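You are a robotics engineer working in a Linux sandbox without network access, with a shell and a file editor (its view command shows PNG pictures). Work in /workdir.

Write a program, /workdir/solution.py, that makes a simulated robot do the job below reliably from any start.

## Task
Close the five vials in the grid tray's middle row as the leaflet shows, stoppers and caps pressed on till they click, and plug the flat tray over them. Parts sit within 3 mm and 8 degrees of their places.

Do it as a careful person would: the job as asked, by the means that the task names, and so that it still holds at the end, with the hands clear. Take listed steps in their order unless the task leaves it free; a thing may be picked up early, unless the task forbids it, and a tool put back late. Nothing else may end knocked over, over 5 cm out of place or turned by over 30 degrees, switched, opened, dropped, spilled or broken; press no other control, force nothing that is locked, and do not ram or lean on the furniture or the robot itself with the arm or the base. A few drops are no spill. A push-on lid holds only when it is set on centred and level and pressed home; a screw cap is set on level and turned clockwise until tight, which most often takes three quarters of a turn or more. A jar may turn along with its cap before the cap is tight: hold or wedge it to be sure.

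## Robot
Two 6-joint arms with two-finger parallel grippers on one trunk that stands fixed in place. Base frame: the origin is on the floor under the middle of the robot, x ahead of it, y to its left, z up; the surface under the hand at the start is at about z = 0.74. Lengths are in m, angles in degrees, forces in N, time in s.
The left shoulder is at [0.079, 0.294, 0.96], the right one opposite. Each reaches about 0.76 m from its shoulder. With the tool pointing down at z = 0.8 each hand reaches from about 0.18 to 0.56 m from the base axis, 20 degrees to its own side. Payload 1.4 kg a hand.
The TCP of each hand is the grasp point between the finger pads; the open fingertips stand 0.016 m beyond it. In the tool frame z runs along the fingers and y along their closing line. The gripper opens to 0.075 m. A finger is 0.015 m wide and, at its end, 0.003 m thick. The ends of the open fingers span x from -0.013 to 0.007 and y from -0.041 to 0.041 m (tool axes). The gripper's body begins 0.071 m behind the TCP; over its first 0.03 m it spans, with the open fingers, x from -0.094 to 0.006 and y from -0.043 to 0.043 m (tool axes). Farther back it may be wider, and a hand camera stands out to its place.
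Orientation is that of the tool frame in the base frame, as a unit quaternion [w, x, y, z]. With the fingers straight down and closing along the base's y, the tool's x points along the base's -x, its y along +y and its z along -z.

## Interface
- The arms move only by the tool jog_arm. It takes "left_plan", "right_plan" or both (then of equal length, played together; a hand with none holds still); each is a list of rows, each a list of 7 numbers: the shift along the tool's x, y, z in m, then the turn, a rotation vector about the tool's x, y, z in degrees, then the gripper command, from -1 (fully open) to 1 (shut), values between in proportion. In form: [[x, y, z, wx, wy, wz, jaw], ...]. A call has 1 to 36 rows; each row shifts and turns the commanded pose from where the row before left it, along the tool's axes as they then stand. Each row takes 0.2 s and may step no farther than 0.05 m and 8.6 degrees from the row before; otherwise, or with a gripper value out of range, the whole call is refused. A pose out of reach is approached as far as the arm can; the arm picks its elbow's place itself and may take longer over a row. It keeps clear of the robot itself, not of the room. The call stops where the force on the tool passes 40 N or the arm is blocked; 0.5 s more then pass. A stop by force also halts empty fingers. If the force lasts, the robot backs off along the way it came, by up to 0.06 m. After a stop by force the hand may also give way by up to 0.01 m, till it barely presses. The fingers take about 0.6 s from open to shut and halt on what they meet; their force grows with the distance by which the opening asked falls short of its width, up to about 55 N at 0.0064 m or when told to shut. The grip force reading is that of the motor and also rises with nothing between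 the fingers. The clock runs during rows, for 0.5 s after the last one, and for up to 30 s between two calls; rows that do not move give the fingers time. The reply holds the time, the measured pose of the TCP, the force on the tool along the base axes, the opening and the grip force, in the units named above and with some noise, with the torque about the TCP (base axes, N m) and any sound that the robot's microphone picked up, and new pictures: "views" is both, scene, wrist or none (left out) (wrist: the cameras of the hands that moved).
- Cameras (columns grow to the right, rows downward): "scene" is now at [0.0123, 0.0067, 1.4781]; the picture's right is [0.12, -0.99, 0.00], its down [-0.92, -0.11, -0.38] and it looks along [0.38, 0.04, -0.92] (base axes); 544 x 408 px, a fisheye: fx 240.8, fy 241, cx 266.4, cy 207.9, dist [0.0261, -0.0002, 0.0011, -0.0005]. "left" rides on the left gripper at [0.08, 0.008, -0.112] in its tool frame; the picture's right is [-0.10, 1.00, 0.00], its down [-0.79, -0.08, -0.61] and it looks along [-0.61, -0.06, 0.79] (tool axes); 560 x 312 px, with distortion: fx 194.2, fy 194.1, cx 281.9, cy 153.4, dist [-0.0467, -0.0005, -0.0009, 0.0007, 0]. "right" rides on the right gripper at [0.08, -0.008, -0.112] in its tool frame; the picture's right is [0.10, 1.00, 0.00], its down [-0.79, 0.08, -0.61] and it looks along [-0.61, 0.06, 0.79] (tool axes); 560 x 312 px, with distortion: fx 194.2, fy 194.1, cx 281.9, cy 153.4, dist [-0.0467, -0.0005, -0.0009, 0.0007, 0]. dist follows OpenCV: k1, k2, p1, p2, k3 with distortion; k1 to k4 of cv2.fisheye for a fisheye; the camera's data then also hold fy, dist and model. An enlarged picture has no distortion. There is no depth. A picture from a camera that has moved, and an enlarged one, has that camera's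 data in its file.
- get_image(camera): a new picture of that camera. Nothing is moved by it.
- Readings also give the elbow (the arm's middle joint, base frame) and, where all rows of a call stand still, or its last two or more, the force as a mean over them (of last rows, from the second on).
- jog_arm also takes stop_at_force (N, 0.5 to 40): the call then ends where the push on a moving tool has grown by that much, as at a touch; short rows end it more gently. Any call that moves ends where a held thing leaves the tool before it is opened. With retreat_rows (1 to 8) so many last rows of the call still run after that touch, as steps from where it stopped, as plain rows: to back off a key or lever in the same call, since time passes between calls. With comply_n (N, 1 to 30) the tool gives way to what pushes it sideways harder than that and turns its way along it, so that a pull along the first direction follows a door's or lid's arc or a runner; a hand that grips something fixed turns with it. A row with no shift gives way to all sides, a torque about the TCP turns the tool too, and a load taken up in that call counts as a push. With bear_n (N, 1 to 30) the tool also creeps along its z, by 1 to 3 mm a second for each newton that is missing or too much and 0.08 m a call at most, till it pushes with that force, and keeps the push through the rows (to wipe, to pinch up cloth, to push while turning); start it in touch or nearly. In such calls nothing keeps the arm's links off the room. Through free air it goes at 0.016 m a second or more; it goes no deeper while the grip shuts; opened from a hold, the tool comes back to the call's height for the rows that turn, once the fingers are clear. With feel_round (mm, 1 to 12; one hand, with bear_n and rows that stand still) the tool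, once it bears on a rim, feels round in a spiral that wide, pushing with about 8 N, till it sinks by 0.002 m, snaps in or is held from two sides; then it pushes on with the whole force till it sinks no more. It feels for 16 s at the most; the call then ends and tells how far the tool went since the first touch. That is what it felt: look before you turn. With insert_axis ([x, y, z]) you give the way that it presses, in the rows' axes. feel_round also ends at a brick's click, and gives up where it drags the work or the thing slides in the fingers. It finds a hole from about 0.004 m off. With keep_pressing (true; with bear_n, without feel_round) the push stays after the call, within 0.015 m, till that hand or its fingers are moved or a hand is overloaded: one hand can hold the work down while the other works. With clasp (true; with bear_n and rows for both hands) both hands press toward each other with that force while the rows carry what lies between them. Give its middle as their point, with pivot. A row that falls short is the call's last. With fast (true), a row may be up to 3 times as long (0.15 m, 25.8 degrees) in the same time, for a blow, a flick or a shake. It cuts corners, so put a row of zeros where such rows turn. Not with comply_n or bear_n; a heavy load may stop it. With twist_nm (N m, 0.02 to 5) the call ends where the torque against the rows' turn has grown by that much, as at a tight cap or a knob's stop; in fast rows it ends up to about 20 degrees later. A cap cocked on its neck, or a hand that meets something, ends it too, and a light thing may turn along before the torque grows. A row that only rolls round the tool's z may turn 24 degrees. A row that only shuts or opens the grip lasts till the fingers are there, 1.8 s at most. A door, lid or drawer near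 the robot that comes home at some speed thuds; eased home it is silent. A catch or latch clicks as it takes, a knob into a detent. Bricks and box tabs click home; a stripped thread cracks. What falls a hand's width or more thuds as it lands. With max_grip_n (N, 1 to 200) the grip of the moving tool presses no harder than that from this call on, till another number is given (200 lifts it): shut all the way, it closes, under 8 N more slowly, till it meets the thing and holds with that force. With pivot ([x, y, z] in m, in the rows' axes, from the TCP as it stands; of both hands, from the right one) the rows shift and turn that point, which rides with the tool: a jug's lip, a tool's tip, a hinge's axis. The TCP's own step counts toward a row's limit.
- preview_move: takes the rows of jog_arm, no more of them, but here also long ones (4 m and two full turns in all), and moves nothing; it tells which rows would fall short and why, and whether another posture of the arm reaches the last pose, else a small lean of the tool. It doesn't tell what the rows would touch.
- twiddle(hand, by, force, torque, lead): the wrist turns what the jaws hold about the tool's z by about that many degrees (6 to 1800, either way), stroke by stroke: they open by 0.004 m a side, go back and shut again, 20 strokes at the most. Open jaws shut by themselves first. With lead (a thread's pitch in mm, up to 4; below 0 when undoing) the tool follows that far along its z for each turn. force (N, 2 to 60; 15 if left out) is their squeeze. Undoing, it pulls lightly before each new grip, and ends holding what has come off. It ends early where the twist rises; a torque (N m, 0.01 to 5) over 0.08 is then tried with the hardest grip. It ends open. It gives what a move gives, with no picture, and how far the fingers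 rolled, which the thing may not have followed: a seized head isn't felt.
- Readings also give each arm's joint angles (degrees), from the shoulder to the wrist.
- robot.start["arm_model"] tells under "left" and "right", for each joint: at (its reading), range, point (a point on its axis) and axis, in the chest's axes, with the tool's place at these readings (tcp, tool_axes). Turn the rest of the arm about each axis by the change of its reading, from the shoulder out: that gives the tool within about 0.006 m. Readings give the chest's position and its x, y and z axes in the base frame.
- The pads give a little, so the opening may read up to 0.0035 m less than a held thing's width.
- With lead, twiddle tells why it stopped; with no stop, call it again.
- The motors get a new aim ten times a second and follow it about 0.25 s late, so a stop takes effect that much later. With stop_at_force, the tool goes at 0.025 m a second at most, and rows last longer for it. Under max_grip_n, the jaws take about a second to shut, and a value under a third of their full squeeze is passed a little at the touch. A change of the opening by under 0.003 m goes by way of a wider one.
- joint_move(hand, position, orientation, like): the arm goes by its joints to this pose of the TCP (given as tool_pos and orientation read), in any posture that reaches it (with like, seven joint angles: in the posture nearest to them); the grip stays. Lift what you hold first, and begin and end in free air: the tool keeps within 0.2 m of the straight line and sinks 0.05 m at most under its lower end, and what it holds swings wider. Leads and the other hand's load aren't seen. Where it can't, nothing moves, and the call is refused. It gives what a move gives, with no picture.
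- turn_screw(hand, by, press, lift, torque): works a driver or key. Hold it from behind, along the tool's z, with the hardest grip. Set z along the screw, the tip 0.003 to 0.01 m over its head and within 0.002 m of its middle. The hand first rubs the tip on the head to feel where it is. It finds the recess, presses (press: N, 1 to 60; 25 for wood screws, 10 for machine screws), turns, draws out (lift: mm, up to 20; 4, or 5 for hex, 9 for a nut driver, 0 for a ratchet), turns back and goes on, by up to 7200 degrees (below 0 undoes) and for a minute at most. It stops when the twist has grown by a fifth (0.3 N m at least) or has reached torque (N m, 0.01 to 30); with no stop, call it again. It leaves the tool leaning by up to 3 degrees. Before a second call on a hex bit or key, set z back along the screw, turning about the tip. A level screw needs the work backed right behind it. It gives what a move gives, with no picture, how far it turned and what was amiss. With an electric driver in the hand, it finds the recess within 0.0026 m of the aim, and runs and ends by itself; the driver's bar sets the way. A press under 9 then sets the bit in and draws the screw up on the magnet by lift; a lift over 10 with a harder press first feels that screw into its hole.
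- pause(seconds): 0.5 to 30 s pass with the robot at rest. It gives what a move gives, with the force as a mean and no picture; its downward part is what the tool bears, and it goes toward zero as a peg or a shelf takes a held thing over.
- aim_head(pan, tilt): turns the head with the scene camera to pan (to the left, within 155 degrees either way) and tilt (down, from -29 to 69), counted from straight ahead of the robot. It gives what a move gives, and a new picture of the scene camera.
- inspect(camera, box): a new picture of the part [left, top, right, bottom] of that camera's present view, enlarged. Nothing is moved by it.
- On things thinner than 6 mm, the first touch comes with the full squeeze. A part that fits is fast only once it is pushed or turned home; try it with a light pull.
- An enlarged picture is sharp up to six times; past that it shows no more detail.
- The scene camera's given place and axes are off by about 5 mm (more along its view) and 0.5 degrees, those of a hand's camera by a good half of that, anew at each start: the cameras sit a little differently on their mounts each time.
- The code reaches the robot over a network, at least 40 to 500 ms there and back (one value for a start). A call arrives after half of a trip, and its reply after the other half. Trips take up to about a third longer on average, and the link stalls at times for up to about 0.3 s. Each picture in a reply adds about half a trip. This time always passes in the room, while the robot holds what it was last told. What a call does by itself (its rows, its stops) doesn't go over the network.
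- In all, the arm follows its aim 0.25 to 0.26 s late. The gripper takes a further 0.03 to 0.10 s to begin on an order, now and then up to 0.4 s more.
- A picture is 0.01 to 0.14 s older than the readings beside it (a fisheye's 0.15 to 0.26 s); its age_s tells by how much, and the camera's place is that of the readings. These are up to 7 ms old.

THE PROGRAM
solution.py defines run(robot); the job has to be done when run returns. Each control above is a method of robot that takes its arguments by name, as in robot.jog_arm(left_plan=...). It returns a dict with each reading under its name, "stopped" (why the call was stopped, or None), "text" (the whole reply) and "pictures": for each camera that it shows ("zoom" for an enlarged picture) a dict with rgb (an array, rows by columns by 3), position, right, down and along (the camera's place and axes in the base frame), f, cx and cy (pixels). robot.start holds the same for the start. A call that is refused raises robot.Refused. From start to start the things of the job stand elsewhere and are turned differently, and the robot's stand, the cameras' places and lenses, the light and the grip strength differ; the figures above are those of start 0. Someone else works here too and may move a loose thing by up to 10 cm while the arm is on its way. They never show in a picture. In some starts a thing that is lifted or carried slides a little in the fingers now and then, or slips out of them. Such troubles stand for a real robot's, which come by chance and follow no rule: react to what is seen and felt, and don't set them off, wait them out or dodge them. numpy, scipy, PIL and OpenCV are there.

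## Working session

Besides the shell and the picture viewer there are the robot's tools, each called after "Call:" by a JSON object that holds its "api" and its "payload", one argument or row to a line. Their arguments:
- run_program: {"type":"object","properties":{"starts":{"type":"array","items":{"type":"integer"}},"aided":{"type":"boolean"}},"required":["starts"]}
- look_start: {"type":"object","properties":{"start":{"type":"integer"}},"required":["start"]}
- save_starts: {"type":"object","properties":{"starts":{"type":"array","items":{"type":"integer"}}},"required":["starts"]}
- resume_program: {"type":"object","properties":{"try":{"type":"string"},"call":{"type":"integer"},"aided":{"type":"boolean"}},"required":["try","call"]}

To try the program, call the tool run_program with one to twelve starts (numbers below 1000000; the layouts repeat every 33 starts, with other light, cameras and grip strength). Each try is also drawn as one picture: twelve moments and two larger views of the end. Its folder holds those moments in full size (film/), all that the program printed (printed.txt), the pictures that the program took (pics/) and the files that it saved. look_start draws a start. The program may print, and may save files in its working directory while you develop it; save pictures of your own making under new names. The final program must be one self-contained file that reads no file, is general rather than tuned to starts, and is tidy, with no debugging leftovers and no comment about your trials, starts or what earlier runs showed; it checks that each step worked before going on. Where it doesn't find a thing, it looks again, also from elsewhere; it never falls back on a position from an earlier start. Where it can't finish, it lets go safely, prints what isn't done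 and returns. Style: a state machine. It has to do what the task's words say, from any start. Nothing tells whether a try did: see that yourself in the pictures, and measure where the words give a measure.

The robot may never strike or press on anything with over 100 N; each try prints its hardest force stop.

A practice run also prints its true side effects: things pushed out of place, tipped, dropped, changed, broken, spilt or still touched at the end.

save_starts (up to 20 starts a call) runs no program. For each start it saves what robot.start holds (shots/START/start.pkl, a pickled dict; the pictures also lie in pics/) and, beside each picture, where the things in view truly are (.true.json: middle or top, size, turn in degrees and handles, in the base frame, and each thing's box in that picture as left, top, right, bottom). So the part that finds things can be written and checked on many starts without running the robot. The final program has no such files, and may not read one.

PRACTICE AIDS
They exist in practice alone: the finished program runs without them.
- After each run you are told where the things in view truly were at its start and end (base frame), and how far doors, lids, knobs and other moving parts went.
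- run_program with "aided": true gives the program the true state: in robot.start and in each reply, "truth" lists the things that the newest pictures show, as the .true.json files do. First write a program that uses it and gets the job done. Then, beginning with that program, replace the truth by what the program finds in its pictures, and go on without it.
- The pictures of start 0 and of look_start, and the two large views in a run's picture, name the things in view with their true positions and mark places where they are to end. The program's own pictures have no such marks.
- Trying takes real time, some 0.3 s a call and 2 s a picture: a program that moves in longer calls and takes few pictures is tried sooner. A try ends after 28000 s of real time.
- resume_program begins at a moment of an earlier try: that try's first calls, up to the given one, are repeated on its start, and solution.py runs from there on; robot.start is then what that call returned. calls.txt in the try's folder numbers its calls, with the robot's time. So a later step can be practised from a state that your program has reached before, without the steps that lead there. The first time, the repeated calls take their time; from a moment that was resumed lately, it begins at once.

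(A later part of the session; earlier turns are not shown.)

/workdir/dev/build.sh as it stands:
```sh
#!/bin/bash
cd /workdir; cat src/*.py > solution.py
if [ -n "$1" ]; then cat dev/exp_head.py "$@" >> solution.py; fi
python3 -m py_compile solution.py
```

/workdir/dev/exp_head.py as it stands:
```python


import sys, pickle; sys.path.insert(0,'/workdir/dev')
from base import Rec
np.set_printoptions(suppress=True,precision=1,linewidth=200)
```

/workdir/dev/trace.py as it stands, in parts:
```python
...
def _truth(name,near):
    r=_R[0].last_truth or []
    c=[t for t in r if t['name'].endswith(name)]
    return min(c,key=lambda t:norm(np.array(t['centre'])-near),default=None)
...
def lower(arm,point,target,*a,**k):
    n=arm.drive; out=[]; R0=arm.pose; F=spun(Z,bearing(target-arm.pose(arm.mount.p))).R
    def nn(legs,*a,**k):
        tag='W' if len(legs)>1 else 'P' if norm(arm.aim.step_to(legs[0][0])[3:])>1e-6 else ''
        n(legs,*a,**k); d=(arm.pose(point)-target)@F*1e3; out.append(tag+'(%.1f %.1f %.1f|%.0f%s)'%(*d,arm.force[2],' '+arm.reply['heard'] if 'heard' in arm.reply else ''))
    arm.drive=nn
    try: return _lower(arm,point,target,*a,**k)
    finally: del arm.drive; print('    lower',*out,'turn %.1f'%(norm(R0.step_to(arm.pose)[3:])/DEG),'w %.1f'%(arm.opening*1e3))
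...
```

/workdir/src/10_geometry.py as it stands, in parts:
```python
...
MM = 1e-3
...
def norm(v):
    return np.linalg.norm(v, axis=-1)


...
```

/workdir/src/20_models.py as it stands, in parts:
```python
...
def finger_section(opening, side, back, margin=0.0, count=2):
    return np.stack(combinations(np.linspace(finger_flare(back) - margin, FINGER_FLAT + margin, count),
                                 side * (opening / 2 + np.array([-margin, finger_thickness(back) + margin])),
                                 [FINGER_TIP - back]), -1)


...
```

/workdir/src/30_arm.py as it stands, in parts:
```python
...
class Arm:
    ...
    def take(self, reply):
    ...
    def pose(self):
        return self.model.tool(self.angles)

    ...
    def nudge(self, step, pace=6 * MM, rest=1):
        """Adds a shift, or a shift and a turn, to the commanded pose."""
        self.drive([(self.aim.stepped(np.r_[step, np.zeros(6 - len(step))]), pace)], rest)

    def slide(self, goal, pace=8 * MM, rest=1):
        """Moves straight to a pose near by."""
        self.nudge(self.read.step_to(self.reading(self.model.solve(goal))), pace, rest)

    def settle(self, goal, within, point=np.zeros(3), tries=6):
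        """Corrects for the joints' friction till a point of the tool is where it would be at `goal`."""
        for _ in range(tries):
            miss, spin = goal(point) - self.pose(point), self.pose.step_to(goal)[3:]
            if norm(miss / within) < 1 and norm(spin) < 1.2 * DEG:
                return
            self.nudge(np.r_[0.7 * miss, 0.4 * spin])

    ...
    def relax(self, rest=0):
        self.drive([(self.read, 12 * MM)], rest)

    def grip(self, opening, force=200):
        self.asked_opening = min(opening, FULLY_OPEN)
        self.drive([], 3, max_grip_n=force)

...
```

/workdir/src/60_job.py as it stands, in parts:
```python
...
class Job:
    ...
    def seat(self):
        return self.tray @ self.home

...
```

View /workdir/pics/a.png

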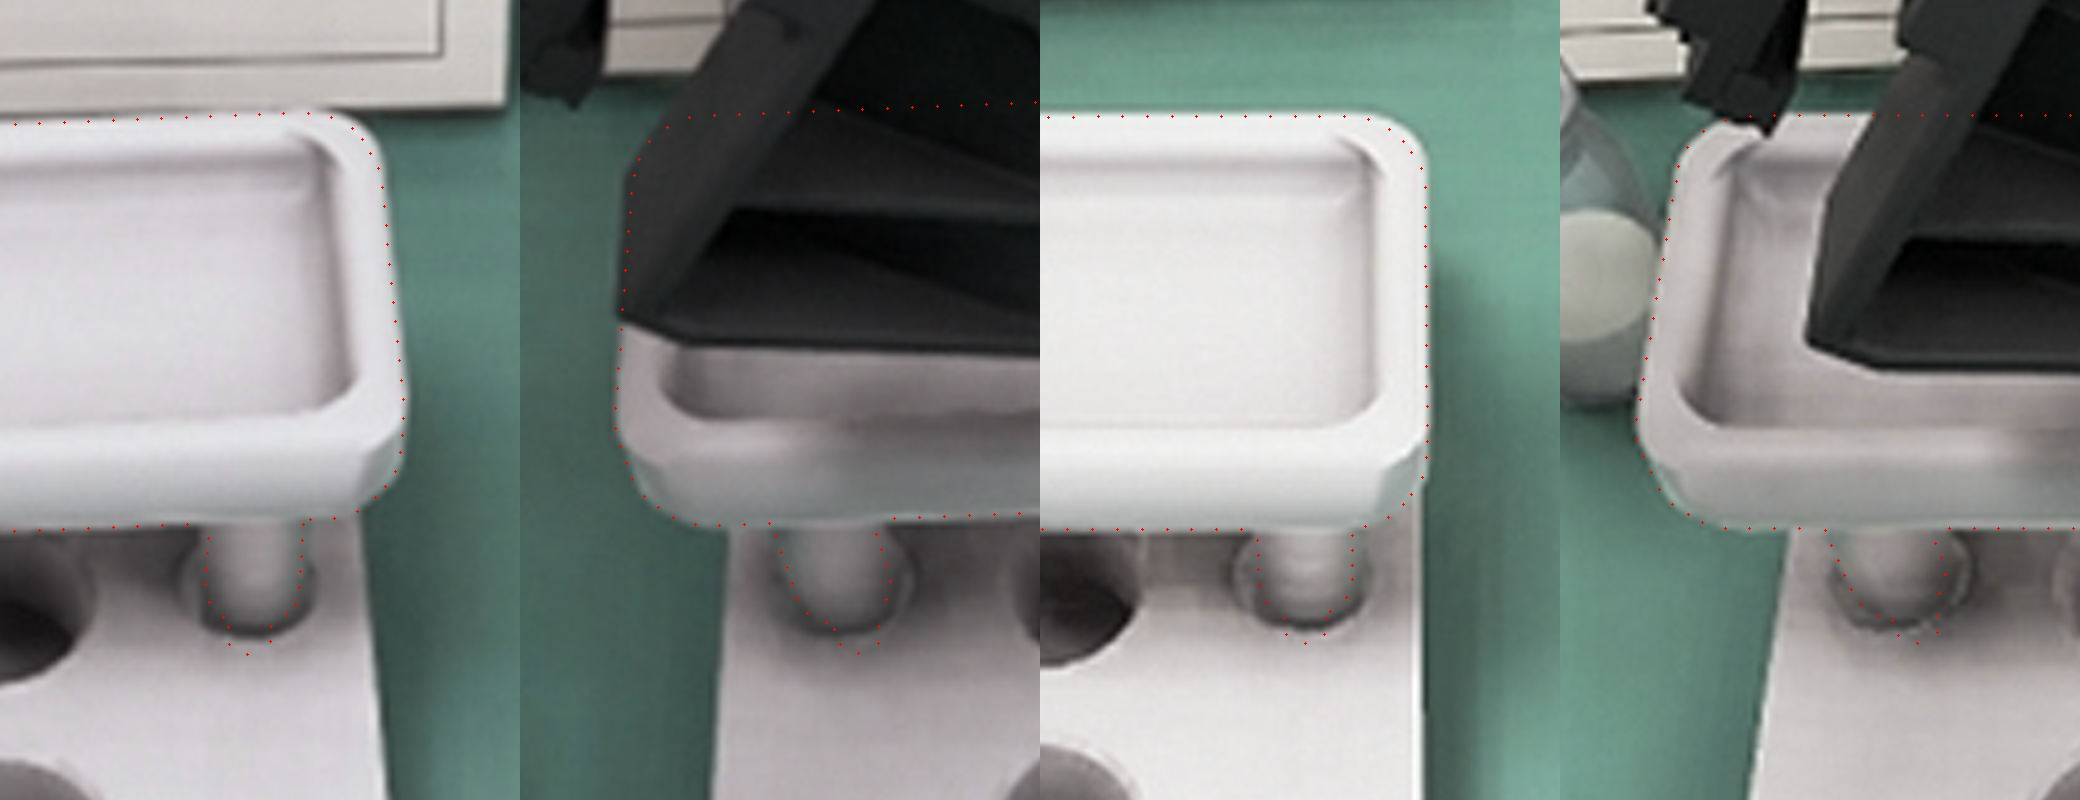

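```bash
cd /workdir && tail -2 runs/020_start13/calls.txt | cut -c1-100; ls runs/020_start13/*.pkl | tr '\n' ' '; cat > dev/c2.py <<'E'
RESUME=('020_start13',53,'align')
def setup(job):
    a=job.arm; a.take(_R[0].pause(seconds=0.5)); a.aim=a.read; a.asked_opening=a.opening
    a.nudge(Z*.01); a.grip(4*MM)
    tips=finger_section(0,0,0); tip=tips[a.pose(tips)[:,2].argmin()]
    for x in (0,100):
        top=job.seat(np.array([x,0,64])*MM); top=min(job.seat(np.array([[x,0,64],[-x,0,64]])*MM),key=lambda p:norm(p-a.base))
        above=a.pose+(top+22*MM*Z-a.pose(tip)); a.slide(above); a.settle(above,2*MM,tip)
        lower(a,tip,top-8*MM*Z,top[2]+8*MM,28); print(_R[0].get_image(camera='scene') and _truth('cover tray',top),a.snapped)
        a.relax(); a.nudge(Z*.03,rest=2)
    raise SystemExit
E
dev/build.sh dev/trace.py dev/c2.py
```

```text
83 126.9 s get_image
84 127.0 s inspect
runs/020_start13/job_0_survey.pkl runs/020_start13/job_26_survey.pkl runs/020_start13/job_34_choose.pkl runs/020_start13/job_34_pick.pkl runs/020_start13/job_48_carry.pkl runs/020_start13/job_53_align.pkl runs/020_start13/job_9_choose.pkl runs/020_start13/log.pkl runs/020_start13/notes.pkl 
```

Call:
{"api": "resume_program", "payload": {
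  "try": "020_start13",
  "call": 84,
  "aided": true
}}

```text
start 13: the program crashed; ended at 168 s after 44 calls; force stops 0; side effects: none; picture: runs/021_start13/film.png
truly, at the start (base frame, m): long white grid tray middle [0.547, 0.131, 0.754], turned -90.0 degrees; powder vial middle [0.454, 0.418, 0.764], turned -80.0 degrees; powder vial middle [0.354, 0.39, 0.764], turned -160.0 degrees; powder vial middle [0.56, 0.409, 0.764], turned -169.0 degrees; powder vial middle [0.607, 0.307, 0.764], turned 149.0 degrees; powder vial middle [0.501, 0.316, 0.764], turned 66.0 degrees; flat white cover tray middle [0.632, -0.095, 0.779], turned 170.0 degrees; long grey stopper middle [0.379, 0.217, 0.746], turned -59.0 degrees; blue vial cap middle [0.404, 0.278, 0.747], turned -24.0 degrees; long grey stopper middle [0.413, 0.115, 0.746], turned 39.0 degrees; blue vial cap middle [0.345, -0.036, 0.747], turned -158.0 degrees; long grey stopper middle [0.352, 0.33, 0.746], turned -95.0 degrees; blue vial cap middle [0.374, -0.104, 0.747], turned 154.0 degrees; long grey stopper middle [0.357, 0.093, 0.746], turned 102.0 degrees; blue vial cap middle [0.336, 0.266, 0.747], turned -116.0 degrees; long grey stopper middle [0.455, 0.154, 0.746], turned -11.0 degrees
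truly, at the end (base frame, m): long white grid tray middle [0.547, 0.131, 0.754], turned -90.0 degrees; powder vial middle [0.454, 0.418, 0.764], turned -80.0 degrees; powder vial middle [0.354, 0.39, 0.764], turned -160.0 degrees; powder vial middle [0.56, 0.409, 0.764], turned -169.0 degrees; powder vial middle [0.607, 0.307, 0.764], turned 149.0 degrees; powder vial middle [0.501, 0.316, 0.764], turned 66.0 degrees; flat white cover tray middle [0.547, 0.13, 0.791], turned 90.0 degrees; long grey stopper middle [0.379, 0.217, 0.746], turned -59.0 degrees; blue vial cap middle [0.404, 0.278, 0.747], turned -24.0 degrees; long grey stopper middle [0.413, 0.115, 0.746], turned 39.0 degrees; blue vial cap middle [0.345, -0.036, 0.747], turned -158.0 degrees; long grey stopper middle [0.352, 0.33, 0.746], turned -95.0 degrees; blue vial cap middle [0.374, -0.104, 0.747], turned 154.0 degrees; long grey stopper middle [0.357, 0.093, 0.746], turned 102.0 degrees; blue vial cap middle [0.336, 0.266, 0.747], turned -116.0 degrees; long grey stopper middle [0.455, 0.154, 0.746], turned -11.0 degrees
    lower (0.4 -0.3 31.2|2) (-0.2 -0.1 30.0|1) (-0.2 0.1 28.3|2) (0.1 0.8 26.3|2) (0.1 0.7 23.7|2) (0.0 -0.1 21.9|2) (0.3 0.3 19.8|2) (0.1 0.4 17.4|3) (-0.2 -0.5 15.5|3) (0.9 0.3 13.3|3) (-0.2 -0.0 11.0|3) (0.4 -0.1 10.0|3) (0.1 -0.3 7.7|3) (0.0 -0.3 4.5|1) (-0.2 0.4 3.7|3) (-0.3 0.1 2.8|3) (0.4 1.0 2.6|4) (1.9 1.2 2.2|4) (2.8 1.3 2.0|6) (3.2 0.9 1.7|6) P(3.4 1.5 0.8|8) P(4.9 -1.4 0.7|9) P(2.7 0.2 -0.2|12) P(2.0 -1.0 -0.7|13) P(1.9 0.2 -1.3|16) P(1.8 0.5 -1.9|18) P(3.5 -0.2 -2.3|18) P(2.9 0.6 -3.0|21) P(1.9 -0.9 -5.1|23) P(2.2 -0.9 -5.4|26) P(2.0 -1.4 -9.0|26) P(2.4 0.5 -11.0|27) P(2.0 1.4 -11.7|30) P(2.3 0.9 -12.1|31) turn 8.1 w 3.8
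{'name': 'flat white cover tray', 'centre': [0.547, 0.13, 0.791], 'size': [0.274, 0.054, 0.069], 'yaw': 90.0, 'tilt': 0, 'foot_top_z': [0.757, 0.826]} False
Traceback (most recent call last):
  File "solution.py", line 1622, in run
    import glob; run_,n,name=RESUME; _J[0]=_load(f'/workdir/runs/{run_}/job_{n}_{name}.pkl'); setup(_J[0]); st=State[name.upper()]
                                                                                              ~~~~~^^^^^^^
  File "solution.py", line 1632, in setup
    above=a.pose+(top+22*MM*Z-a.pose(tip)); a.slide(above); a.settle(above,2*MM,tip)
                                            ~~~~~~~^^^^^^^
  File "solution.py", line 1006, in slide
    self.nudge(self.read.step_to(self.reading(self.model.solve(goal))), pace, rest)
    ~~~~~~~~~~^^^^^^^^^^^^^^^^^^^^^^^^^^^^^^^^^^^^^^^^^^^^^^^^^^^^^^^^^^^^^^^^^^^^^
  File "solution.py", line 1002, in nudge
    self.drive([(self.aim.stepped(np.r_[step, np.zeros(6 - len(step))]), pace)], rest)
    ~~~~~~~~~~^^^^^^^^^^^^^^^^^^^^^^^^^^^^^^^^^^^^^^^^^^^^^^^^^^^^^^^^^^^^^^^^^^^^^^^^
  File "solution.py", line 993, in drive
    raise Trouble(f"the {self.side} arm stopped short ({self.reply['stopped'] or 'out of reach'})")
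<run_path>.Trouble: the left arm stopped short (out of reach)
```

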